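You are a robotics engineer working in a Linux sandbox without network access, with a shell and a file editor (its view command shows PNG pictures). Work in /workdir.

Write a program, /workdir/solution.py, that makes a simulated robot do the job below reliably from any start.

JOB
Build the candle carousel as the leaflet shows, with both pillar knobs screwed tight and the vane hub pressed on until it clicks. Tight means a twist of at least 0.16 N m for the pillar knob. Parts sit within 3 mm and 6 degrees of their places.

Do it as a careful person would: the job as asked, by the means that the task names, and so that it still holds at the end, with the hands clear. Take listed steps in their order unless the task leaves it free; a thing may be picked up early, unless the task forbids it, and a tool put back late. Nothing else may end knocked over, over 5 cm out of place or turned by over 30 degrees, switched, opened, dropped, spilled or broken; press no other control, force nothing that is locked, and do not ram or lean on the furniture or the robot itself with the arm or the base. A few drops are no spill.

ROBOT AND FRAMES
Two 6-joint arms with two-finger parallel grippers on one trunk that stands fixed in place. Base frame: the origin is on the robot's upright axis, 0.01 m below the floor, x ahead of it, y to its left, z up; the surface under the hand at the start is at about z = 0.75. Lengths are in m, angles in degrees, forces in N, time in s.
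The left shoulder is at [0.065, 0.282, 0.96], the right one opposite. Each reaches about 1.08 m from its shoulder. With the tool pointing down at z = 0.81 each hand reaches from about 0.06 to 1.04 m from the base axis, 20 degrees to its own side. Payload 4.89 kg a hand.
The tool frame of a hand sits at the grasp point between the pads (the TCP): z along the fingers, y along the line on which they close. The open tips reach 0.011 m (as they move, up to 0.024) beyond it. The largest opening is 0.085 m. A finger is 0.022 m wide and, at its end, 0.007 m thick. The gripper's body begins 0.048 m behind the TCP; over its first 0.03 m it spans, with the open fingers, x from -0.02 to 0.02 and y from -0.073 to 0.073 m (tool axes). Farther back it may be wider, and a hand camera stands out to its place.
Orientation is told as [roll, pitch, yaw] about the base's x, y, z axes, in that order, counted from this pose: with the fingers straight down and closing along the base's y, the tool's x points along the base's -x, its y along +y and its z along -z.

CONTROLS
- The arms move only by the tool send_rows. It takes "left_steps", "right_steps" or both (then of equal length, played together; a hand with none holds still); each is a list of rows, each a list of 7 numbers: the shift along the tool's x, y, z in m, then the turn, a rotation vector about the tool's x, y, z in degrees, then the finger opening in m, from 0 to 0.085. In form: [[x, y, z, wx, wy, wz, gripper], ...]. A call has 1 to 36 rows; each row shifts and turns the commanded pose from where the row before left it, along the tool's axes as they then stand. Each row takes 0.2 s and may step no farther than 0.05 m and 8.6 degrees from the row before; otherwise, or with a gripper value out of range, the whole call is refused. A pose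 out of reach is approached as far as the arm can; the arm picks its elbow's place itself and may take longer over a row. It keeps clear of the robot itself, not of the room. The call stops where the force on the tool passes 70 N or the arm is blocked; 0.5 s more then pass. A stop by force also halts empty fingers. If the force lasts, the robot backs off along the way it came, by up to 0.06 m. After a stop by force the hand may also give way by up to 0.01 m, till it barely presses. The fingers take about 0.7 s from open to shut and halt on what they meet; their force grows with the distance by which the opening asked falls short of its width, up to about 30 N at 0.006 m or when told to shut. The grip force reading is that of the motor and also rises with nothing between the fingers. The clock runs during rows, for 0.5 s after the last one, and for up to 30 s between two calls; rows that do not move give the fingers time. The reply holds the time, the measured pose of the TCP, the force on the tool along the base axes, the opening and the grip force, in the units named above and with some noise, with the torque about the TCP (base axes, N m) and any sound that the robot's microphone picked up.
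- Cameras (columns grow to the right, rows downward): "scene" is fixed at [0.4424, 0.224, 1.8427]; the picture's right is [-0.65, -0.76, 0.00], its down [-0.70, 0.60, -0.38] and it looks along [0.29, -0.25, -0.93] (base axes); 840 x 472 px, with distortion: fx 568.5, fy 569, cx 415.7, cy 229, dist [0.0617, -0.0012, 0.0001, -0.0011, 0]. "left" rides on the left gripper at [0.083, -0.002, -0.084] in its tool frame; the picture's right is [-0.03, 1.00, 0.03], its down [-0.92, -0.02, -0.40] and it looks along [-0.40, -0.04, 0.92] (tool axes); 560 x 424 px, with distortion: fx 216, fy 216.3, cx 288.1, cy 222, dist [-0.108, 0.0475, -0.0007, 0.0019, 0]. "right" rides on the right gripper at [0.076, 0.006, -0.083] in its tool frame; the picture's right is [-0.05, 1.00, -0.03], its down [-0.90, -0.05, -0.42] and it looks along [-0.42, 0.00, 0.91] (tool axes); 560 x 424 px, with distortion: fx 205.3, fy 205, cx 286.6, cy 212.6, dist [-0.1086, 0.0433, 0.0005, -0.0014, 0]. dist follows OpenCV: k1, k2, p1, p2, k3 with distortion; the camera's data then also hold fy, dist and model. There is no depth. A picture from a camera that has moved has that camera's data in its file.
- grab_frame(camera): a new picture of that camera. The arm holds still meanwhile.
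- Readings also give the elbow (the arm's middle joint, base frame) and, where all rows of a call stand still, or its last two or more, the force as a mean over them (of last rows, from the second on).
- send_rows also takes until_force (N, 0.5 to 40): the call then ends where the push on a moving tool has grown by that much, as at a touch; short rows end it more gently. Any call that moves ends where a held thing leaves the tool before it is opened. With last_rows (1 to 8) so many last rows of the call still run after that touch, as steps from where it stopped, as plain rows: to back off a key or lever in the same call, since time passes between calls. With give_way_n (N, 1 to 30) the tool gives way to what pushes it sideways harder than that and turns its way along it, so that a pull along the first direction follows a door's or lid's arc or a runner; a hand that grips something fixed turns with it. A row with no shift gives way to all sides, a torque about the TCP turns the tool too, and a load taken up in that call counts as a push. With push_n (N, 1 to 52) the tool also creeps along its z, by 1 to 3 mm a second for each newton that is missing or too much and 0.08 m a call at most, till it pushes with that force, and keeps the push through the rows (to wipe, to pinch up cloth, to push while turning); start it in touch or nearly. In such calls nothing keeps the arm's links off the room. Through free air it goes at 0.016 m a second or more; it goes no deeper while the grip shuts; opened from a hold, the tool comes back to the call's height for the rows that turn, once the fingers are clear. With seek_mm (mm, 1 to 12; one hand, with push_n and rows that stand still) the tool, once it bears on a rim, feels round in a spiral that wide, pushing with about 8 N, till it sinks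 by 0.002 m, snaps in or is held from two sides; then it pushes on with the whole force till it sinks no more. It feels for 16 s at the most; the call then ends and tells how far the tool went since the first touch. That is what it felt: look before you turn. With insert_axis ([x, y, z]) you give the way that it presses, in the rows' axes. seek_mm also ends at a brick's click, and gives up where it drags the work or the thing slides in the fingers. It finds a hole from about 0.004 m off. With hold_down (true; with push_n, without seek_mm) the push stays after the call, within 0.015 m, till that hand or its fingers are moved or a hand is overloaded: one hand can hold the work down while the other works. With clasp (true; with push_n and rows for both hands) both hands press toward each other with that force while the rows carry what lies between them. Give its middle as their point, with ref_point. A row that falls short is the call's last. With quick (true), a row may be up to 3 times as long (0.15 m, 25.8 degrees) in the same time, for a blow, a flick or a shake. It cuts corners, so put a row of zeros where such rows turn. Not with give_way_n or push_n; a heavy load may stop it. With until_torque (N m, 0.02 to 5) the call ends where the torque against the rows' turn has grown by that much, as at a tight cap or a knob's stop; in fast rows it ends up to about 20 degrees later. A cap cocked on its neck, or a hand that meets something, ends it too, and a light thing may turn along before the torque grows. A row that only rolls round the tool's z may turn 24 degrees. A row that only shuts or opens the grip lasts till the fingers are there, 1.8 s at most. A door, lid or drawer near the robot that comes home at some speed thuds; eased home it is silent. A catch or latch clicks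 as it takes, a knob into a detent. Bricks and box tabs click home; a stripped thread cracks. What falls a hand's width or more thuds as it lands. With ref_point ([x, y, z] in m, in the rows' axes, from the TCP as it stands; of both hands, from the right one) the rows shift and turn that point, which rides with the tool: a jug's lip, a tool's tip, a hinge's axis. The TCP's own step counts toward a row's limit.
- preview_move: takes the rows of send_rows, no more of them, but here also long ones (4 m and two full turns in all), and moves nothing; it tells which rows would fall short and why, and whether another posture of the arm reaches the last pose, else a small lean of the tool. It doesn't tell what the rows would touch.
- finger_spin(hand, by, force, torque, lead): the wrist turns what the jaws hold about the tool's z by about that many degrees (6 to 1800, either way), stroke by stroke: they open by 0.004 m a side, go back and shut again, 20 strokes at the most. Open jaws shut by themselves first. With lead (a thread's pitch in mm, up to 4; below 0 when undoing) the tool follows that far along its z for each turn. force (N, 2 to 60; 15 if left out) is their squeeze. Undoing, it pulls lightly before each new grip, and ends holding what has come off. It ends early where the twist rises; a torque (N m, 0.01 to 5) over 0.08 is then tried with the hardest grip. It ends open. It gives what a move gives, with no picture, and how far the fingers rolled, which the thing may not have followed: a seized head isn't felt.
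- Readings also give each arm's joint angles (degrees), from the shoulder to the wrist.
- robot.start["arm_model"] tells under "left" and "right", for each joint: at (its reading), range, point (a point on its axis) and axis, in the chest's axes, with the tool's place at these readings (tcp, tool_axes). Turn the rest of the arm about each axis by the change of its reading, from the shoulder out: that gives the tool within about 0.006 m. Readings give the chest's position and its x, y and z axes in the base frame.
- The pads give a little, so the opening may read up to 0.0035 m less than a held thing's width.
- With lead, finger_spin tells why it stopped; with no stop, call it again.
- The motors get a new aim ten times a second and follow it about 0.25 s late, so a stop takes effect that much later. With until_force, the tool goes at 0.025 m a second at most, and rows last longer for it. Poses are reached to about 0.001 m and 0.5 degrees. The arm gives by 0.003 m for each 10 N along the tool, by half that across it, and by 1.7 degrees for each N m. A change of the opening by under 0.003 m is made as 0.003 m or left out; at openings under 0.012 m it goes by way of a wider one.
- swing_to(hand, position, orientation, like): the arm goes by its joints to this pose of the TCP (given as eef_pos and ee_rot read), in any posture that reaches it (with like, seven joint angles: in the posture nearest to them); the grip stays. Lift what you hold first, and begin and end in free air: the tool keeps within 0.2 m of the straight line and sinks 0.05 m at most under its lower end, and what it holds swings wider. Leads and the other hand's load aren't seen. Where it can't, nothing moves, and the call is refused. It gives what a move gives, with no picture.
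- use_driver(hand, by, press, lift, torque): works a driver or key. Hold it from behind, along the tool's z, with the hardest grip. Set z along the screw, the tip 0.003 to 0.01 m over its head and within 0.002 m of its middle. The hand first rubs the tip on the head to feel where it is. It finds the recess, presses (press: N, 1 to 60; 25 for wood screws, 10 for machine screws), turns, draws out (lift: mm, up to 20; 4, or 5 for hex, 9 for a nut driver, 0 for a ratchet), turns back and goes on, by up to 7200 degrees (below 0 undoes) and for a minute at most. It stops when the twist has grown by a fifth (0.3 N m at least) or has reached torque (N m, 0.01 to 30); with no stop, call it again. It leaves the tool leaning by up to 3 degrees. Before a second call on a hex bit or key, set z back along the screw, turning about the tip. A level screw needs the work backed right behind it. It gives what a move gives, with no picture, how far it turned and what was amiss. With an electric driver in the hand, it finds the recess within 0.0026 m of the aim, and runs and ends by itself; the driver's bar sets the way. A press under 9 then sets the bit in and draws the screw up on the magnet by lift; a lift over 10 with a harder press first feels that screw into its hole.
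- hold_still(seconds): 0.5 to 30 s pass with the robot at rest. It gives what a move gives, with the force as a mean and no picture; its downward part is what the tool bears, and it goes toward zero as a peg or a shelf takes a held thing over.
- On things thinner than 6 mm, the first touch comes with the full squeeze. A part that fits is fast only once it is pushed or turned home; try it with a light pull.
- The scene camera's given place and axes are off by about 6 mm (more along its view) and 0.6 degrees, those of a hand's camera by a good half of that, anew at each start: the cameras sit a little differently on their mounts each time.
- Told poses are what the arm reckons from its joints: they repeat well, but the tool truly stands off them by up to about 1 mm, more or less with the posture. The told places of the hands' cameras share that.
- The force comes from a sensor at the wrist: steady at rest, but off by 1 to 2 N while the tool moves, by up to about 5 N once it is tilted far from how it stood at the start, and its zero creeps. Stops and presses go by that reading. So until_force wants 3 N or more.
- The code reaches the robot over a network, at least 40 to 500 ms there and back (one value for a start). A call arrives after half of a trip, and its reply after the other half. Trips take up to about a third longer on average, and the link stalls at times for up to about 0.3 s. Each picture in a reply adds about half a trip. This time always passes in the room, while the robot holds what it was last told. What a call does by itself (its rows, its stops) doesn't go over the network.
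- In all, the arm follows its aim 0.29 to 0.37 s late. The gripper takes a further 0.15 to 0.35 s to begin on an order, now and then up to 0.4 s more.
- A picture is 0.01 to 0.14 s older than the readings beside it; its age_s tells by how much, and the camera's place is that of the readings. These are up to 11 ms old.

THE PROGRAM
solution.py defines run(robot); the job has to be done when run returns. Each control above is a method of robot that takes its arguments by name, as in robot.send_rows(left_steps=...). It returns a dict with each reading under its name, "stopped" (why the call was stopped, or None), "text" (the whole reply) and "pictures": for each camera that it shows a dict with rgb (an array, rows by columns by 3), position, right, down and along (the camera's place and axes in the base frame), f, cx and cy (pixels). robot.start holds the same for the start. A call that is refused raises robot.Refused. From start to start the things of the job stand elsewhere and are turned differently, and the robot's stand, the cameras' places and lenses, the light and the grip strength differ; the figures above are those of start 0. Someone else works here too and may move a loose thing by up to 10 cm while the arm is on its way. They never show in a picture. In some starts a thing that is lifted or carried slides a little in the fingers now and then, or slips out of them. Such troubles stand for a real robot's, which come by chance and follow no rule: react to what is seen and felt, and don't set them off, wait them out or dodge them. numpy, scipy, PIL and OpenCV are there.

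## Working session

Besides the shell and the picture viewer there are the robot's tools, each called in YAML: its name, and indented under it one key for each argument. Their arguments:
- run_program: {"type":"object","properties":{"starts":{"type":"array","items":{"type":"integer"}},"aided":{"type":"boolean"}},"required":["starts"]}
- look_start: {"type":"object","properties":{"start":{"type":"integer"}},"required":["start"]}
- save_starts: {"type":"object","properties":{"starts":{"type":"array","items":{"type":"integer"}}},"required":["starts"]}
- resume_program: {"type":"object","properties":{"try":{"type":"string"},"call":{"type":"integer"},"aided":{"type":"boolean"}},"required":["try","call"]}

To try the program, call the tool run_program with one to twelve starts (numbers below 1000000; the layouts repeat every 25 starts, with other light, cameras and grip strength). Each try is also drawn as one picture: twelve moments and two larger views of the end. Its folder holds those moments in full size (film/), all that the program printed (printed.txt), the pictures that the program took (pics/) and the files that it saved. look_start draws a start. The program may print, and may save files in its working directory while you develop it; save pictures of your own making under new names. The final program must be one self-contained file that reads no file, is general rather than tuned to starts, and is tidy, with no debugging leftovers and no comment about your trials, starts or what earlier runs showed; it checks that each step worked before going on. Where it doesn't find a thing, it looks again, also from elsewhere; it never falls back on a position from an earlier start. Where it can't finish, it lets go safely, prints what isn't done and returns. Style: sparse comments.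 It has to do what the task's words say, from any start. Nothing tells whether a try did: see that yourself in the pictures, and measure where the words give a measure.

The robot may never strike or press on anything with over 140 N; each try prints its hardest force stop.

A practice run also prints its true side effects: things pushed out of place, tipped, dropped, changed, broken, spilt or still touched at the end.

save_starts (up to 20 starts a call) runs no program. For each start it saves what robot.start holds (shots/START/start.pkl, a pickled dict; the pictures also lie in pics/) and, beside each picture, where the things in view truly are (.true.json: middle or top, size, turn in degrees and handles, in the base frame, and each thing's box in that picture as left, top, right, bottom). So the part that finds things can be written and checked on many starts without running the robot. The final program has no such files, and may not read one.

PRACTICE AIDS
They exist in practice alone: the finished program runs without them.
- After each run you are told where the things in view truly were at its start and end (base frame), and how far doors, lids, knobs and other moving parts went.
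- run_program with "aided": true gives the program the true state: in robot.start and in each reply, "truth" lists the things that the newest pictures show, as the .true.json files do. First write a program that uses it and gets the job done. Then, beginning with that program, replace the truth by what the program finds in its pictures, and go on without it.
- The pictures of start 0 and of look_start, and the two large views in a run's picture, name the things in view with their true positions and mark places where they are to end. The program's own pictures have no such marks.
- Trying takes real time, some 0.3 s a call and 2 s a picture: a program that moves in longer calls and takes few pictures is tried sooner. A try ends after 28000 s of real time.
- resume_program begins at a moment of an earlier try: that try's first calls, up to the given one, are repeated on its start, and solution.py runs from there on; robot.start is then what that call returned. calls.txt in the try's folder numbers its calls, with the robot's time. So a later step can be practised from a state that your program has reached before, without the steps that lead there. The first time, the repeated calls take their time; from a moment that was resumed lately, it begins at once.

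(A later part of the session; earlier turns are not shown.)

```bash
cd /workdir && wc -l src/*.py dev/*.py && cat src/01* src/06*
```

```text
   101 src/01_geom.py
   106 src/02_shapes.py
    96 src/03_parts.py
   225 src/04_vision.py
   284 src/05_find.py
   192 src/06_arm.py
   258 src/07_plan.py
   297 src/08_work.py
   458 src/09_build.py
    69 dev/base0.py
    70 dev/base1.py
    39 dev/base2.py
    19 dev/cal0.py
    19 dev/cam.py
     6 dev/d9.py
    66 dev/dims.py
     8 dev/ed.py
    50 dev/exp.py
   112 dev/instr.py
    49 dev/lib.py
    22 dev/ortho.py
     9 dev/ov.py
     8 dev/pics.py
     4 dev/q.py
    28 dev/rect.py
    12 dev/sheet.py
    12 dev/t1.py
    26 dev/t2.py
    18 dev/t3.py
    13 dev/t4.py
    13 dev/t5.py
    10 dev/t6.py
    20 dev/tdbg.py
    53 dev/tplan.py
     7 dev/tr.py
    19 dev/tsurvey.py
    24 dev/x1.py
    10 dev/x2.py
  2832 total
"""Builds the candle carousel with two arms.

The parts are found by fitting their shapes to edges in the hand cameras'
pictures. Each is measured again in the fingers, set in place by touch, and
checked by sight before the next step of the leaflet begins.
"""
import collections
import contextlib
import functools
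import heapq
import itertools
import math
import re

import cv2
import numpy as np
from scipy.spatial import ConvexHull, cKDTree
from scipy.spatial.distance import cdist
from scipy.spatial.transform import Rotation

cv2.setNumThreads(1)

MM = 0.001
DEG = math.pi / 180
X, Y, Z = np.eye(3)
norm = np.linalg.norm


class Trouble(Exception):
    """A step did not work."""


class Unfinished(Exception):
    """The job can't be finished."""


# ---------------------------------------------------------------- geometry

def frame(place=(0, 0, 0), turn=(0, 0, 0)):
    pose = np.eye(4)
    pose[:3, :3] = cv2.Rodrigues(np.asarray(turn, float))[0]
    pose[:3, 3] = place
    return pose


def inverse(pose):
    back = np.eye(4)
    back[:3, :3] = pose[:3, :3].T
    back[:3, 3] = -pose[:3, 3] @ pose[:3, :3]
    return back


def apply(pose, points):
    return np.asarray(points, float) @ pose[:3, :3].T + pose[:3, 3]


def shifted(pose, by):
    moved = pose.copy()
    moved[:3, 3] += by
    return moved


def turned(pose, turn, about):
    return frame(about, turn) @ frame(-np.asarray(about)) @ pose


def turn_of(pose):
    return Rotation.from_matrix(pose[:3, :3]).as_rotvec()


def unit(v):
    return v / (norm(v, axis=-1, keepdims=True) + 1e-12)


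def swing(a, b):
    """The shortest turn that takes direction a to direction b."""
    axis = np.cross(a, b)
    return unit(axis) * math.atan2(norm(axis), a @ b)


def heading(v):
    return math.atan2(v[1], v[0])


def polar(radius, angle, z=0.0):
    return np.array([radius * math.cos(angle), radius * math.sin(angle), z])


def wrap(angle, period=2 * math.pi):
    return (angle + period / 2) % period - period / 2


def lean(pose):
    return math.acos(np.clip(pose[2, 2], -1, 1))


def spread(a, b, spacing):
    count = max(1, round(norm(b - a) / spacing))
    return a + np.outer((np.arange(count) + 0.5) / count, b - a)




# -------------------------------------------------------------------- arms

DOWN = frame(turn=Y * math.pi)
SHOULDER = np.array([0.06, -0.42, 0.96])
UPPER, FORE, OFFSET, WRIST, HAND = 0.425, 0.392, 0.134, 0.1, 0.242
LIMITS = np.radians([[-80, -60, 14, -50, 20, -168], [80, 100, 150, 250, 160, 168]])
WIDE = 0.085
ARM_BALLS = 32


def tool_pose(place, yaw=0.0, tilt=0.0, roll=0.0):
    """Fingers down, then tilted forward (away from the camera) and turned about the vertical."""
    return frame(place, Z * yaw) @ frame(turn=-Y * tilt) @ frame(turn=X * roll) @ DOWN


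def between(a, b, share):
    turn = turn_of(b @ inverse(a)) * share
    return shifted(turned(a, turn, a[:3, 3]), (b[:3, 3] - a[:3, 3]) * share)


def gap(a, b):
    return norm(a[:3, 3] - b[:3, 3]), norm(turn_of(b @ inverse(a)))


def line(a, b, step, turn=7 * DEG):
    distance, angle = gap(a, b)
    count = max(1, math.ceil(distance / step), math.ceil(angle / turn))
    return [between(a, b, (k + 1) / count) for k in range(count)]


class Arm:
    """One arm: its kinematics (the left mirrors the right), its readings and the pose it was last told."""

    def __init__(self, robot, side):
        self.robot, self.side = robot, side
        self.mirror = np.array([1, 1 if side == "right" else -1, 1])
        self.root = SHOULDER * self.mirror
        self.rest = tool_pose(np.array([0.55, -0.45, 1.05]) * self.mirror)
        self.clicks, self.misses, self.grasp, self.hold = 0, 0, None, None
        self.read(robot.start)
        self.aim, self.grip, self.held = self.pose, min(self.opening, WIDE), None
        self.fix = np.eye(4)
        self.bracket = inverse(self.pose) @ View(self.picture(), self).told
        self.hands = {}

    @property
    def lens(self):
        return self.bracket @ self.fix

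    def hand(self, opening):
        key = round(opening / MM)
        if key not in self.hands:
            self.hands[key] = Hand(key * MM, self.bracket)
        return self.hands[key]

    def read(self, reply):
        roll, pitch, yaw = np.radians(reply[self.side + "_ee_rot"])
        self.pose = tool_pose(reply[self.side + "_eef_pos"], yaw, -pitch, roll)
        self.force = np.array(reply[self.side + "_wrist_force"])
        self.opening, self.stopped = reply[self.side + "_opening"], reply["stopped"]
        self.clicks += bool(re.search("heard:.*(snap|click)", reply["text"]))

    def picture(self):
        return self.robot.grab_frame(camera=self.side)["pictures"][self.side]

    def joints(self, pose, strict=True):
        """The six joint angles for a tool pose, or None where it is out of reach."""
        x, _, z, place = pose[:3].T * self.mirror
        wx, wy, wz = place - SHOULDER - HAND * z
        if strict and math.hypot(wx, wy) < 0.3:
            return None
        pan = math.atan2(wy, wx) - math.asin(OFFSET / math.hypot(wx, wy))
        c, s = math.cos(pan), math.sin(pan)
        out, across = c * z[0] + s * z[1], c * z[1] - s * z[0]
        slope = math.atan2(out, -z[2])
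        u, v = c * wx + s * wy - WRIST * math.cos(slope), wz - WRIST * math.sin(slope)
        cosine = min(1, (u * u + v * v - UPPER ** 2 - FORE ** 2) / (2 * UPPER * FORE))
        elbow = math.acos(cosine)
        lift = math.atan2(u, v) - math.atan2(FORE * math.sin(elbow), UPPER + FORE * cosine)
        link = np.array([c * math.cos(slope), s * math.cos(slope), math.sin(slope)])
        roll = math.atan2(link @ (pose[:3, 1] * self.mirror) * self.mirror[1], -link @ x)
        angles = np.array([pan, lift, elbow, lift + elbow + slope, math.acos(np.clip(across, -1, 1)), roll])
        return angles if not strict or ((angles > LIMITS[0]) & (angles < LIMITS[1])).all() else None

    def forward(self, angles):
        """The tool pose at these joint angles, and the links as balls (x, y, z, radius)."""
        pan, lift, elbow, pitch, bend, roll = angles
        out, side = polar(1, pan), polar(1, pan + math.pi / 2)
        slope = pitch - lift - elbow
        link = math.cos(slope) * out + math.sin(slope) * Z
        under = math.sin(slope) * out - math.cos(slope) * Z
        knee = SHOULDER + UPPER * (math.sin(lift) * out + math.cos(lift) * Z)
        end = knee + FORE * (math.sin(lift + elbow) * out + math.cos(lift + elbow) * Z)
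        cross = end + OFFSET * side
        wrist = cross + WRIST * link
        z = math.cos(bend) * side + math.sin(bend) * under
        flank = math.sin(bend) * side - math.cos(bend) * under
        x = math.sin(roll) * flank - math.cos(roll) * link
        y = math.cos(roll) * flank + math.sin(roll) * link
        pose = np.eye(4)
        pose[:3] = (np.array([x, y * self.mirror[1], z, wrist + HAND * z]) * self.mirror).T
        limbs = ((SHOULDER + OFFSET * side, knee + OFFSET * side, 0.065, 6), (knee, knee + 0.15 * side, 0.07, 3),
                 (knee, end, 0.05, 8), (end - 0.025 * side, cross, 0.05, 5),
                 (cross - 0.03 * link, wrist, 0.05, 4), (wrist - 0.03 * z, wrist + 0.09 * z, 0.048, 5))
        starts, ends, radii, counts = zip(*limbs)
        shares = np.array([[k / (count - 1)] for count in counts for k in range(count)])
        centres = np.repeat(starts, counts, 0) * (1 - shares) + np.repeat(ends, counts, 0) * shares
        return pose, np.column_stack([centres * self.mirror, np.repeat(radii, counts)])

    def body(self, pose):
        """Balls round the links, the camera, the hand and what it holds."""
        parts = [(self.lens[:3, 3], 0.035), (-Z * 0.08, 0.08), (-Z * 0.015, 0.03 + self.opening / 2)]
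        if self.held:
            parts.append((apply(self.held.local, self.held.shape.middle), self.held.shape.radius))
        links = self.forward(self.joints(pose, strict=False))[1]
        return np.vstack([links] + [[*apply(pose, centre), radius] for centre, radius in parts])

    def effort(self, pose):
        turns = self.joints(pose, strict=False) - self.joints(self.aim, strict=False)
        return 0.2 * math.sqrt(abs(turns) @ (3, 2, 1, 1, 1, 1))

    def glide(self, start, end, step=0.04, turn=8.3 * DEG):
        """Poses on the way that is straight in the joints' angles."""
        a, b = self.joints(start, strict=False), self.joints(end, strict=False)
        count = len(line(start, end, step, turn))
        while True:
            poses = [self.forward(a + (b - a) * k / count)[0] for k in range(1, count)] + [end]
            excess = np.max([np.divide(gap(p, q), (step, turn)) for p, q in zip([start] + poses, poses)])
            if excess <= 1:
                return poses
            count = math.ceil(count * excess)

    def follow(self, poses, **options):
        """Sends one row for each pose. Returns whether the arm went through without a stop."""
        for first in range(0, len(poses), 36):
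            chunk = [self.aim] + poses[first:first + 36]
            steps = [inverse(a) @ b for a, b in zip(chunk, chunk[1:])]
            rows = [[*step[:3, 3].tolist(), *np.degrees(turn_of(step)).tolist(), float(self.grip)] for step in steps]
            self.read(self.robot.send_rows(**{self.side + "_steps": rows}, **options))
            self.aim = chunk[-1]
            if set(options) - {"until_force"} or self.stopped and "on the row's line" not in self.stopped:
                self.aim = self.pose
            elif self.stopped:
                way = chunk[-1][:3, 3] - chunk[0][:3, 3]
                self.aim = between(chunk[0], chunk[-1], (self.pose[:3, 3] - chunk[0][:3, 3]) @ way / (way @ way))
            if self.held and self.opening < 2.5 * MM:
                thing = self.let_go()
                thing.lost = True
                raise Trouble(f"the {thing.kind} slipped out of the fingers")
            if self.stopped:
                return False
        return True

    def move(self, pose, step=0.02, **options):
        return self.follow(line(self.aim, pose, step), **options)

    def shift(self, by, step=0.02, **options):
        return self.move(shifted(self.aim, by), step, **options)

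        self.grip = min(opening, WIDE)
        self.follow([self.aim] * 2)

    def settle(self):
        """The pads centre what they hold: it can only slide and turn between them."""
        pad = frame(self.grasp.pad)
        slide = inverse(pad) @ self.held.local @ self.hold @ pad
        self.held.local = pad @ frame(slide[:3, 3] * (1, 0, 1), turn_of(slide) * Y) @ inverse(self.hold @ pad)

    def seek(self):
        self.follow([self.aim] * 2, push_n=8, seek_mm=3, insert_axis=(-self.aim[2, :3]).tolist())

    def spin(self, **order):
        self.read(self.robot.finger_spin(hand=self.side, **order))
        self.aim = self.pose

    def let_go(self):
        thing, self.held = self.held, None
        thing.attach(None)
        return thing

    def trim(self, point, place):
        """Brings a point of the tool over a place. Turning about the wrist is finer than shifting."""
        for _ in range(3):
            miss = (place - apply(self.pose, point)) * (1, 1, 0)
            if norm(miss) < 0.35 * MM:
                break
            wrist = apply(self.aim, -Z * HAND)
            lever = apply(self.aim, point) - wrist
            self.move(turned(self.aim, np.cross(lever, miss) / (lever @ lever), wrist))
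```

```bash
cd /workdir && cat src/07*
```

```text
# ---------------------------------------------------------------- planning

class Grasp:
    """A tool pose in a thing's axes. The pads meet `depth` behind their tips and reach down to `floor`."""

    def __init__(self, width, depth, tilt, floor=0.0, at=(0, 0, 0), turn=np.eye(4), play=14, cost=0.0, final=True):
        corner = np.clip(11 - depth, 0, 4) * np.sign(tilt)
        below = depth * math.cos(tilt * DEG) + (11 - abs(corner)) * math.sin(abs(tilt) * DEG)
        at = np.array([*at[:2], max(at[2], floor + below) if floor else at[2]])
        self.pad = np.array([corner * MM, 0, tip_reach(width * MM) - depth * MM])
        self.pose = frame(at * MM) @ turn @ tool_pose((0, 0, 0), 0, tilt * DEG) @ frame(-self.pad)
        self.width, self.wide, self.final = width * MM, (width + play) * MM, final
        self.cost = cost + (tilt / 45) ** 2 + 0.15 * max(0, 14 - play)


def all_grasps(kind):
    for tilt, play in itertools.product((0, 12, 25, 35, 45, 55, 65, 78), (14, 8)):
        for tilt in {tilt, -tilt}:
            grasp = functools.partial(Grasp, tilt=tilt, play=play)
            if kind == "tealight":
                yield grasp(38, 7, floor=8.3, final=abs(tilt) < 30)
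                yield grasp(38, 8, floor=3, final=False)
            elif kind == "turntable":
                yield grasp(14, 10, at=Z * 98)
                yield grasp(14, 14, at=Z * 85)
                yield grasp(14, 9, at=Z * 70, cost=0.5)
                yield grasp(5.6, 7, at=Z * 135, cost=1.5, play=play + 8)
            elif kind == "tree":
                yield grasp(24.8, 11, floor=3, at=Z * 18, final=abs(tilt) > 20)
                yield grasp(21, 6, at=Z * 31, cost=2, play=play + 4, final=False)
            elif kind == "snowman":
                yield grasp(24.2, 12, at=Z * 24, final=abs(tilt) > 20)
            elif kind == "pillar":
                yield grasp(21, 16, at=Z * 80)
                yield grasp(21, 14, at=Z * 56)
                yield grasp(21, 9, at=Z * 70, cost=0.5)
            elif kind == "crossbar":
                yield grasp(24.4, 7, floor=2.6, final=abs(tilt) < 20)
                for roll in (-110, -90, -70, 70, 90, 110):
                    yield grasp(14, 3, at=Z * 6, turn=frame(turn=X * roll * DEG), play=play + 6, final=False)
            elif kind == "knob":
                yield grasp(25.4, 9, floor=2.6, final=tilt == 0)
            elif kind == "hub":
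                yield grasp(14, 9, floor=16.4, final=tilt == 0)
            elif kind == "base" and abs(tilt) < 50 and play > 10:
                yield from (grasp(18, 8, floor=24.3, turn=turn) for turn in spins(180, 15))
            elif kind == "rack" and abs(tilt) < 50:
                yield from (grasp(48, 8, floor=10, at=Y * y, turn=frame(turn=Z * 90 * DEG), cost=abs(y) / 100)
                            for y in range(-88, 89, 22))
            elif kind == "vane" and abs(tilt) < 60:
                grasp = functools.partial(grasp, play=play / 2 + 4)
                for flip in spins(360, 180):
                    yield grasp(11.8, 6, floor=3, at=X * 14, turn=flip, final=abs(tilt) < 40)
                    yield grasp(11.8, 6, floor=5, at=X * 14, turn=flip, cost=0.6, final=abs(tilt) < 40)
                    for roll in np.arange(0, 360, 7.5) * DEG if play < 10 and abs(tilt) < 40 else []:
                        askew = abs(math.sin(2 * roll))
                        for depth in (3.5, 1)[:1 + (askew < 0.6)]:
                            yield grasp(11.8 * math.sqrt(1 + askew), depth, at=(18, 0, 5.9), final=False,
                                        turn=frame(turn=X * roll) @ flip, cost=4.5 - depth + askew / 2)


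@functools.cache
def grasps(kind, arm):
    """The grasps in which only the pads come near the thing, the best first."""
    found = []
    for grasp in all_grasps(kind):
        gaps = [arm.hand(opening).gaps(apply(inverse(backed(grasp.pose, by)), SHAPES[kind].cloud))[2:].min()
                for opening, by in ((grasp.width, 0), (grasp.wide, 0), (grasp.wide, 0.03), (grasp.wide, 0.06))]
        if min(gaps) > (4 if kind == "base" else 1) * MM:
            found.append(grasp)
    return sorted(found, key=lambda grasp: grasp.cost)


@functools.cache
def symmetries(kind):
    return [np.eye(4)] if kind == "vane" else spins(360, 180 if kind in ("crossbar", "base", "rack") else 15)


def backed(pose, by=0.06):
    return pose @ frame(-Z * by)


def cheapest(options):
    return min((option for option in options if option and option[0] < math.inf),
               key=lambda option: option[0], default=None)


Move = collections.namedtuple("Move", "cost arm thing grasp hold goal")
NEEDED = np.array([0.4, 0.4] + [1, 3, 3, 3] * 2 + [3, 5, 5, 8, 8]) * MM
TRANSIT = 16 * MM


class Space:
    """The table and the things on it as obstacles."""

    def __init__(self, scene, without=(), shunned=()):
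        self.height, self.shunned = scene.height, shunned
        self.points = np.vstack([[[0, 0, -9]]] + [apply(t.pose, t.shape.cloud)
                                                  for t in scene.things if t not in without and not t.lost])
        self.tree = cKDTree(self.points)

    def gaps(self, arm, pose, opening):
        """The room round each box of the hand and, last, round the links."""
        hand = arm.hand(opening)
        near = self.points[self.tree.query_ball_point(apply(pose, (0.015, 0, -0.06)), 0.125, return_sorted=False)]
        boxes = np.minimum(hand.gaps(apply(inverse(pose), near)), apply(pose, hand.corners)[..., 2].min(1) - self.height)
        balls = arm.forward(arm.joints(pose, strict=False))[1][9:]
        links = np.minimum(self.tree.query(balls[:, :3], distance_upper_bound=0.1)[0], balls[:, 2] - self.height)
        return np.append(boxes, (links - balls[:, 3]).min())

    def room(self, arm, pose):
        """The room round the arm with what it holds."""
        room = self.gaps(arm, pose, max(arm.grip, arm.opening)).min()
        if arm.held:
            load = apply(pose @ arm.held.local, arm.held.shape.cloud[::2])
            room = min(room, load[:, 2].min() - self.height, self.tree.query(load, distance_upper_bound=0.03)[0].min())
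        return room

    def cost(self, arm, pose, grasp, rise, limit):
        """How awkward it is to open or shut here, with the thing coming or going from `rise` above."""
        angles = []
        for end in (pose, shifted(pose, Z * rise), backed(pose)):
            angles.append(arm.joints(end))
            if angles[-1] is None or abs(angles[-1][5]) > 160 * DEG:
                return math.inf
        angles = np.array(angles) / DEG
        cost = strain = (ramp(angles[:, 2].min(), 32, 14) + ramp(abs(angles[0, 4] - 90), 35, 70)
                         + abs(angles[0, 5]) / 600 + 2 * ramp(pose[1, 3] * arm.mirror[1], 0.2, 0.4)
                         + sum(np.less(gap(pose, other), (0.012, 12 * DEG)).all() for other in self.shunned))
        stations = [(backed(pose, by), grasp.wide) for by in (0, 0.02, 0.04, 0.06)]
        stations += [(shifted(pose, Z * by), grasp.width) for by in np.linspace(0, rise, 2 + int(rise / 0.03))]
        gaps = math.inf
        for station in stations:
            if cost >= limit or (gaps := np.minimum(gaps, self.gaps(arm, *station) - NEEDED)).min() < 0:
                return math.inf
            cost = strain + 0.6 * (ramp(gaps, 0.01, 0) ** 2).sum()
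        return cost

    def easiest(self, arm, kind, grasp, hold, poses, rise, limit=math.inf):
        """(cost, pose) among these poses of a thing and their like, for the tool pose `hold` in its axes."""
        best = None
        for pose, spin in itertools.product(poses, symmetries(kind)):
            if (cost := self.cost(arm, pose @ spin @ hold, grasp, rise, limit)) < limit:
                best, limit = (cost, pose @ spin), cost
        return best

    def move(self, arms, thing, start, lift, goals, rise, final, limit=math.inf):
        """The best way to take a thing at `start` and bring it to one of the goals, or None."""
        best, level = None, start
        if len(symmetries(thing.kind)) > 2 and lean(start) > 20 * DEG:
            level = start @ frame(turn=Z * heading(start[2, :3]))
        options = [(grasp, arm) for arm in arms for grasp in grasps(thing.kind, arm) if grasp.final or not final]
        for grasp, arm in sorted(options, key=lambda option: option[0].cost):
            left = limit - grasp.cost
            take = left > 0 and self.easiest(arm, thing.kind, grasp, grasp.pose, [level], lift, left)
            put = take and (self.easiest(arm, thing.kind, grasp, grasp.pose, goals, rise, left - take[0])
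                            if goals else (0, take[1]))
            if put:
                spin, limit = inverse(start) @ take[1], grasp.cost + take[0] + put[0]
                best = Move(limit, arm, thing, grasp, spin @ grasp.pose, put[1] @ inverse(spin))
        return best

    def grip(self, arms, thing):
        """The best way to take a thing and put it back, or None."""
        return self.move(arms, thing, thing.pose, thing.sunk, None, 0, False)

    def covers(self, thing):
        points = apply(inverse(thing.pose), self.points[self.tree.query_ball_point(thing.middle, 0.1)])
        points = points[~thing.shape.contains(points, 2 * MM)]
        return any(thing.shape.contains(points - thing.pose[2, :3] * by * MM, 2 * MM).any() for by in range(4, 40, 4))

    def ladder(self, arm, pose, balls):
        """Poses that lead from this one up into the open, round whatever is in the way."""
        inward = unit((arm.root - pose[:3, 3]) * (1, 1, 0))
        axes = np.array([Z, inward, np.cross(Z, inward)]) * 0.02
        queue, seen, highest = [(0, (0, 0, 0), [], 0)], {(0, 0, 0)}, [pose]
        while queue and len(seen) < 600 and highest[-1][2, 3] < self.height + 0.36:
            _, cell, rungs, needed = heapq.heappop(queue)
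            rung = shifted(pose, cell @ axes)
            if rungs and (arm.joints(rung) is None or not apart(arm, [rung], balls)):
                continue
            room = self.room(arm, rung)
            if rungs and min(room, self.room(arm, between(rungs[-1], rung, 0.5))) < needed:
                continue
            if rung[2, 3] > highest[-1][2, 3]:
                highest = rungs + [rung]
            for step in itertools.product((0, 1), (-1, 0, 1), (-1, 0, 1)):
                up, back, side = after = tuple(np.add(cell, step))
                if after not in seen:
                    seen.add(after)
                    rank = 0.3 * (abs(side) + abs(back)) - 0.28 * back - up
                    heapq.heappush(queue, (rank, after, rungs + [rung], min(room - MM, 9 * MM)))
        return highest

    def route(self, arm, goal, lowest, balls):
        """Legs of poses that lead the arm to the goal, clear of the things and of the other arm's balls."""
        def clear(a, b):
            poses = [a] + arm.glide(a, b, 0.025)
            return (all(self.room(arm, pose) > TRANSIT for pose in [b] + poses[::3] + poses[1::3] + poses[2::3])
                    and apart(arm, poses, balls))

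        def corners(rungs):
            ways = unit(np.diff([rung[:3, 3] for rung in rungs], axis=0))
            return [rung for k, rung in enumerate(rungs[1:]) if k + 1 == len(ways) or ways[k] @ ways[k + 1] < 0.999]

        def nearer(pose):
            place = arm.root + unit((pose[:3, 3] - arm.root) * (1, 1, 0)) * 0.62
            return shifted(pose, (*place[:2], self.height + 0.33) - pose[:3, 3])

        ladders = self.ladder(arm, arm.aim, balls), self.ladder(arm, goal, balls)
        for detour, level in itertools.product((0, 1), np.arange(lowest, 0.4, 0.03) + self.height):
            up, down = (rungs[:1 + sum(rung[2, 3] < level for rung in rungs)] for rungs in ladders)
            stops = [up[-1]] + [nearer(up[-1]), nearer(down[-1])] * detour + [down[-1]]
            if all(arm.joints(b) is not None and clear(a, b) for a, b in zip(stops, stops[1:])):
                return [corners(up)] + [[stop] for stop in stops[1:]] + [corners(down[::-1])]
        return None


def apart(arm, poses, balls, margin=0.02):
    return balls is None or all(
        (cdist(own[:, :3], balls[:, :3]) - own[:, 3:] - balls[:, 3]).min() > margin for own in map(arm.body, poses))


def outlooks(arm, point, slopes, distances):
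    """(tool pose, line of sight) from which the hand's camera looks past the fingers at a point."""
    for yaw, slope, flipped in itertools.product(np.arange(0, 360, 20) * DEG, np.radians(slopes), (0, 1)):
        pose = tool_pose((0, 0, 0), *((yaw + math.pi, slope - 92 * DEG) if flipped else (yaw, 75 * DEG - slope)))
        for distance in distances:
            sight = polar(math.cos(slope), yaw, -math.sin(slope)) * distance
            outlook = shifted(pose, point - sight - apply(pose, arm.lens[:3, 3]))
            if arm.joints(outlook) is not None:
                yield outlook, sight


class Floor:
    """The table from above: the room round each spot of the part that is known to be table."""

    CELL = 5 * MM

    def __init__(self, outline, obstacles):
        self.low = outline.min(0) - 0.15
        size = tuple(self.cells(outline.max(0) + 0.15))
        table = cv2.fillConvexPoly(np.zeros(size, np.uint8), cv2.convexHull(self.cells(outline)[:, ::-1].copy()), 1)
        self.spots = np.argwhere(table[::2, ::2]) * 2 * self.CELL + self.low
        cells = self.cells(obstacles[:, :2])
        free = np.ones(size, np.uint8)
        free[tuple(cells[((cells >= 0) & (cells < size)).all(1)].T)] = 0
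        self.map = cv2.distanceTransform(free, cv2.DIST_L2, 5) * self.CELL * table

    def cells(self, places):
        return ((places - self.low) / self.CELL).round().astype(np.int32)

    def room(self, footprint):
        """For each spot, the room round these points when they are laid on it."""
        footprint = footprint[thin(footprint[:, :2], 8 * MM), :2]
        return self.map[tuple(self.cells(self.spots[:, None] + footprint).T)].min(0)
```

```bash
cd /workdir && cat src/08*
```

```text
# ---------------------------------------------------------------- handling

SURVEY = [(0.70, -0.50, 0, 0), (0.88, -0.52, 0, 20), (0.84, -0.42, 90, 25), (0.88, -0.25, 10, 20),
          (0.82, -0.28, -90, 10), (0.85, -0.05, 30, 20), (0.70, -0.08, 0, -5), (0.68, -0.25, 165, 0)]
LEAFLET = ["tealight", "turntable", "tree", "snowman", "pillar", "crossbar", "knob", "hub", "vane"]
HOVER = 18 * MM
RACK_LEEWAY = 40 * MM


class Worker:
    """Moves the arms about the table and keeps track of the things on it."""

    def __init__(self, robot):
        self.robot, self.scene = robot, Scene()
        self.arms = [Arm(robot, side) for side in ("right", "left")]
        self.main, self.table = self.arms[0], None
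        self.start_afresh()

    def start_afresh(self):
        self.shunned, self.reserved = [], np.zeros((0, 3))
        for thing in self.scene.things:
            thing.alarms = 0

    def other(self, arm):
        return self.arms[arm is self.arms[0]]

    def the(self, kind):
        return self.scene.all(kind)[0]

    def space(self, *without):
        return Space(self.scene, without, self.shunned)

    def holder(self):
        return next((arm for arm in self.arms if arm.held), None)

    def go(self, arm, stops):
        poses = [pose for a, b in zip([arm.aim] + stops, stops) for pose in arm.glide(a, b)]
        if poses and (not arm.follow(poses) or gap(arm.pose, stops[-1])[0] > 8 * MM):
            arm.follow([arm.aim] * 3)
            if gap(arm.pose, stops[-1])[0] > 8 * MM:
                arm.aim = arm.pose
                raise Trouble(f"the {arm.side} arm did not arrive")

    def travel(self, arm, goal, then=()):
        """Brings the tool to the goal. The other arm makes way, also for the poses that will follow."""
        other, space = self.other(arm), self.space(arm.held)
        lowest = 0.21 * any(t.lost for t in self.scene.things)
        balls = other.body(other.aim)
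        legs = apart(arm, [goal, *then], balls) and space.route(arm, goal, lowest, balls)
        if not legs and gap(other.aim, other.rest)[0] > 0.01:
            for leg in self.space(other.held).route(other, other.rest, lowest, arm.body(arm.aim)) or []:
                self.go(other, leg)
            balls = other.body(other.aim)
            legs = apart(arm, [goal, *then], balls) and space.route(arm, goal, lowest, balls)
        if not legs:
            raise Trouble(f"no free way for the {arm.side} arm")
        for leg in legs:
            self.go(arm, leg)

    def look(self, arm):
        other = self.other(arm)
        hands = [(a.hand(a.opening).shape, a.pose) for a in self.arms]
        return View(arm.picture(), arm, hands, other.body(other.pose)[:ARM_BALLS])

    def audit(self, view):
        """Marks the loose things that should show in this view and don't."""
        for thing in self.scene.things:
            if not (thing.parent or thing.alarms or thing.kind == "leaflet") and norm(view.eye - thing.middle) < 0.4:
                others, before = [t for t in self.scene.things if t is not thing], thing.pose
                points = apply(before, thing.shape.skin[thing.shape.lit(before)[:24]])
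                if view.unblocked(points, others).mean() > 0.8 and rating(thing, [view], others) < 0.2:
                    thing.lost |= not self.confirm(thing, [view])
                    if gap(before, thing.pose)[0] < 5 * MM:
                        thing.pose = before

    def confirm(self, thing, views):
        """Fits a resting thing anew. Returns whether it is there."""
        before, things = thing.pose, self.scene.things
        turn = 5 * (len(symmetries(thing.kind)) < 3 or thing.kind == "hub" or lean(before) > 20 * DEG)
        if refine(thing, views, freedom(3, 0, 0, turn), things) > 0.6:
            return True
        if rating(thing, views, things) > 0.55 * SURE.get(thing.kind, 0.48):
            return True
        thing.pose = before
        return False

    def photograph(self, turn=0.0):
        views = []
        for arm in self.arms:
            goals = [tool_pose(np.array([x, y, 1.0]) * arm.mirror, (yaw - turn) * DEG * arm.mirror[1], tilt * DEG)
                     for x, y, yaw, tilt in SURVEY]
            for goal in goals + [arm.rest]:
                arm.grip = 0 if arm.held else WIDE
                if self.table is None:
                    self.go(arm, [goal])
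                elif arm.joints(goal) is not None and self.space(arm.held).room(arm, goal) > TRANSIT:
                    self.travel(arm, goal)
                if goal is not arm.rest:
                    views.append(self.look(arm))
        return views

    def survey(self):
        scene, views = self.scene, []
        for arm in self.arms:
            self.go(arm, [arm.rest])
        for turn in (0, 35, 70):
            views += self.photograph(turn)
            scene.survey(views)
            missing = [kind for kind in ["base", *LEAFLET] if len(scene.all(kind)) < KIT[kind]]
            if not missing:
                break
        else:
            raise Unfinished("not found: " + ", ".join(missing))
        self.table = np.vstack([apply(t.pose, t.shape.cloud) if t.kind in TOPS else t.middle
                                for t in scene.things if t.kind != "leaflet"])[:, :2]
        self.main = min(self.arms, key=lambda arm: norm(self.the("turntable").place - arm.root))
        rise = self.feel_table() - scene.height
        if abs(rise) < 6 * MM:
            scene.height += rise
            for thing in scene.things:
                thing.pose = shifted(thing.pose, Z * rise)
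        scene.calibrate(views, (3, 2, 2), 1e-6)
        for thing in scene.things:
            tilt = 4 * (lean(thing.pose) > DEG or thing.kind == "vane")
            refine(thing, best_views(thing, views, 5), freedom(2, tilt / 2, tilt, 2), scene.things, reaches=(3, 2, 2))

    def feel_table(self):
        arm, space = self.other(self.main), self.space()
        floor = Floor(self.table, space.points)
        distance = norm(floor.spots - arm.root[:2], axis=1)
        spot = floor.spots[(np.minimum(floor.room(np.zeros((1, 3))), 0.06) - abs(distance - 0.78) / 5).argmax()]
        arm.grip = 0.02
        place = np.array([*spot, self.scene.height + tip_reach(arm.grip) + 0.03])
        self.travel(arm, tool_pose(place, heading(place - arm.root)))
        arm.shift(-Z * 0.02, until_force=5)
        arm.shift(-Z * 0.02, MM, until_force=3)
        height = arm.pose[2, 3] - tip_reach(arm.grip)
        arm.shift(Z * 0.03)
        return height

    def peer(self, point, views):
        """Looks at a point from a side that these views don't have."""
        sights = [unit(point - view.eye) for view in views]
        options = []
        for arm in self.arms:
            for pose, sight in outlooks(arm, point, (45, 60, 75), (0.3, 0.36, 0.42)):
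                if not arm.held and pose[2, 3] > self.scene.height + 0.2:
                    novelty = min([0.8] + [norm(unit(sight) - s) for s in sights])
                    options.append((6 * norm(sight) - 3 * novelty + arm.effort(pose), arm, pose))
        space = self.space()
        for _, arm, pose in sorted(options, key=lambda option: option[0]):
            arm.grip = WIDE
            if space.room(arm, pose) > TRANSIT:
                with contextlib.suppress(Trouble):
                    self.travel(arm, pose)
                    return self.look(arm)
        raise Trouble("there is no free place to look from")

    def find_lost(self):
        scene = self.scene
        for thing in [t for t in scene.things if t.lost]:
            print(f"Looking for the {thing.kind}.")
            point = np.array([*thing.middle[:2], scene.height])
            views, region = [], (point - 0.22, point + 0.22)
            for count in (3, 2, 0):
                for _ in range(count):
                    views.append(self.peer(point, views))
                if not count:
                    views, region = views + self.photograph(), TABLE
                known = Scene(scene.height, [t for t in scene.things if not t.lost and not t.rides(thing)])
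                found = known.search(thing.kind, 1, views, region, [thing.pose])
                if found and (found[0].rating > SURE.get(thing.kind, 0.48) * (0.7 + count / 10)):
                    thing.alarms += norm(found[0].middle - thing.middle) < 4 * MM
                    flipped = thing.kind == "base" and found[0].pose[:3, 0] @ thing.pose[:3, 0] < 0
                    thing.pose, thing.lost = found[0].pose @ frame(turn=Z * math.pi * flipped), False
                    break
            else:
                raise Unfinished(f"a {thing.kind} is nowhere to be seen")

    def pick(self, move):
        arm, thing, grasp = move.arm, move.thing, move.grasp
        arm.grip = grasp.wide
        self.shunned.append(thing.pose @ move.hold)
        self.travel(arm, backed(thing.pose @ move.hold), [thing.pose @ move.hold])
        for far, near in ((0.06, 0.02), (0.02, 0)):
            view = self.look(arm)
            thing.lost = not self.confirm(thing, [view]) and not thing.alarms
            self.audit(view)
            if any(t.lost for t in self.scene.things):
                self.shunned.pop()
                arm.move(backed(arm.aim, 0.06 - far))
                raise Trouble("something has been moved")
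            goal = thing.pose @ move.hold
            arm.move(backed(goal, far))
            if not arm.move(backed(goal, near), until_force=6) and gap(arm.pose, goal)[0] > 2.5 * MM:
                arm.move(backed(goal))
                thing.lost = True
                raise Trouble(f"the fingers met something beside the {thing.kind}")
        arm.trim(grasp.pad, apply(goal, grasp.pad))
        arm.set_grip(0)
        if not -6 * MM < arm.opening - grasp.width < (2 if grasp.final else 6) * MM or arm.opening < 2.5 * MM:
            arm.set_grip(grasp.wide)
            arm.move(backed(goal))
            thing.lost = True
            raise Trouble(f"the {thing.kind} was not gripped properly")
        self.shunned.pop()
        thing.attach(arm)
        arm.held, arm.grasp, arm.hold, arm.misses, thing.alarms = thing, grasp, move.hold, 0, 0
        arm.settle()
        arm.shift(Z * thing.sunk, 0.008)

    def release(self, arm):
        thing, grasp = arm.let_go(), arm.grasp
        arm.set_grip(arm.opening + min(8 * MM, grasp.wide - grasp.width))
        for back in (0.06, 0.04, 0.02):
            if arm.joints(backed(arm.aim, back)) is not None:
                arm.move(backed(arm.aim, back), 0.012)
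                break

    def set_down(self, arm, goal):
        thing = arm.held
        pose = goal @ inverse(thing.local)
        if thing.kind in TOPS:
            end = shifted(pose, Z * thing.sunk)
            self.travel(self.other(arm), self.other(arm).rest)
            turns = arm.glide(arm.aim, end, 0.008, 3 * DEG)
            places = np.linspace(arm.aim[:3, 3], end[:3, 3], len(turns) + 1)[1:]
            if not arm.follow([shifted(turn, place - turn[:3, 3]) for turn, place in zip(turns, places)]):
                raise Trouble(f"the {thing.kind} met something")
        else:
            self.travel(arm, shifted(pose, Z * HOVER), [pose])
        arm.move(shifted(pose, -Z * 1.5 * MM), 2 * MM, until_force=3.5 + 3 * (thing.kind == "base"))
        self.release(arm)
        thing.pose, thing.sunk = goal, min(thing.sunk, HOVER)
        thing.lost = not self.confirm(thing, [self.look(arm)]) or thing.kind == "crossbar" and lean(goal) > DEG

    def spots(self, thing, space):
        """Poses in which the thing could wait on the table, in easy reach of both arms."""
        floor = Floor(self.table, np.vstack([space.points, self.reserved]))
        rests = LYING.get(thing.kind, [np.eye(4)])
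        if thing.kind == "crossbar" and lean(thing.pose) > 30 * DEG:
            rests = [resting("crossbar", math.copysign(40, thing.pose[2, 1]))]
        reach = np.array([norm(floor.spots - arm.root[:2], axis=1) for arm in self.arms])
        wanted = [self.main, self.holder() or min(self.arms, key=lambda arm: norm(thing.place - arm.root))]
        costs = sum(ramp(reach[self.arms.index(arm)], 0.74, 1.14) * 8 for arm in wanted)
        costs += norm(floor.spots - thing.place[:2], axis=1)
        long = thing.kind in ("vane", "crossbar", "turntable")
        for spin, rest in itertools.product(spins(360, 30) if long else [np.eye(4)] * 4, rests):
            rest = spin @ shifted(rest, apply(rest, thing.shape.middle) * (-1, -1, 0))
            room = floor.room(apply(rest, thing.shape.cloud))
            best = (costs + 2 * ramp(room, 0.06, 0.01) + 9 * (room < 0.012)).argmin()
            if room[best] >= 0.012:
                yield shifted(rest, (*floor.spots[best], self.scene.height))
            costs += (0.15 if long else 2) * (norm(floor.spots - floor.spots[best], axis=1) < 0.05)

    def blockers(self, thing):
        """The fewest loose things that must give way before this one can be gripped, and that grip."""
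        loose = [t for t in self.scene.things if t.kind in (*LEAFLET, "rack") and not t.parent and t is not thing]
        move = self.space(thing, *loose).grip(self.arms, thing)
        if not move:
            raise Unfinished(f"there is no way to grip the {thing.kind}")
        for other in sorted(loose, key=lambda t: -t.shape.radius):
            rest = [t for t in loose if t is not other]
            space = self.space(thing, *rest)
            if space.cost(move.arm, thing.pose @ move.hold, move.grasp, thing.sunk, math.inf) < math.inf:
                loose = rest
            elif instead := space.grip(self.arms, thing):
                loose, move = rest, instead
        return loose, move

    def shift_rack(self, rack, thing, ignored):
        """Moves a rack aside, by as little as lets the fingers at a thing beside it."""
        space, before, options = self.space(rack), rack.pose, []
        riders = [t for t in self.scene.things if t.kind in LEAFLET and t.place[2] > rack.place[2] + 18 * MM
                  and rack.shape.contains(apply(inverse(before), [t.place - Z * 12 * MM]))[0]]
        around = apply(inverse(before), self.space(rack, *riders).points)
        crowding = rack.shape.contains(around, 3 * MM).sum()
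        for radius, angle in itertools.product((20 * MM, 32 * MM), np.arange(0, 360, 30) * DEG):
            way = polar(radius, angle)
            bumps = max(rack.shape.contains(around - way * share, 3 * MM).sum() for share in (0.5, 1))
            rack.pose = before @ frame(way)
            if norm(rack.strayed + way) < RACK_LEEWAY and bumps <= crowding:
                move = self.space(thing, *ignored).grip(self.arms, thing)
                options.append(move and (move.cost + 30 * radius + bumps / 10, way))
        rack.pose = before
        best, move = cheapest(options), space.grip(self.arms, rack)
        if not (best and move):
            return False
        self.pick(move)
        rack.strayed = rack.strayed + best[1]
        for rider in riders:
            rider.pose = shifted(rider.pose, before[:3, :3] @ best[1])
        self.set_down(move.arm, before @ frame(best[1]))
        thing.lost = True
        return True
```

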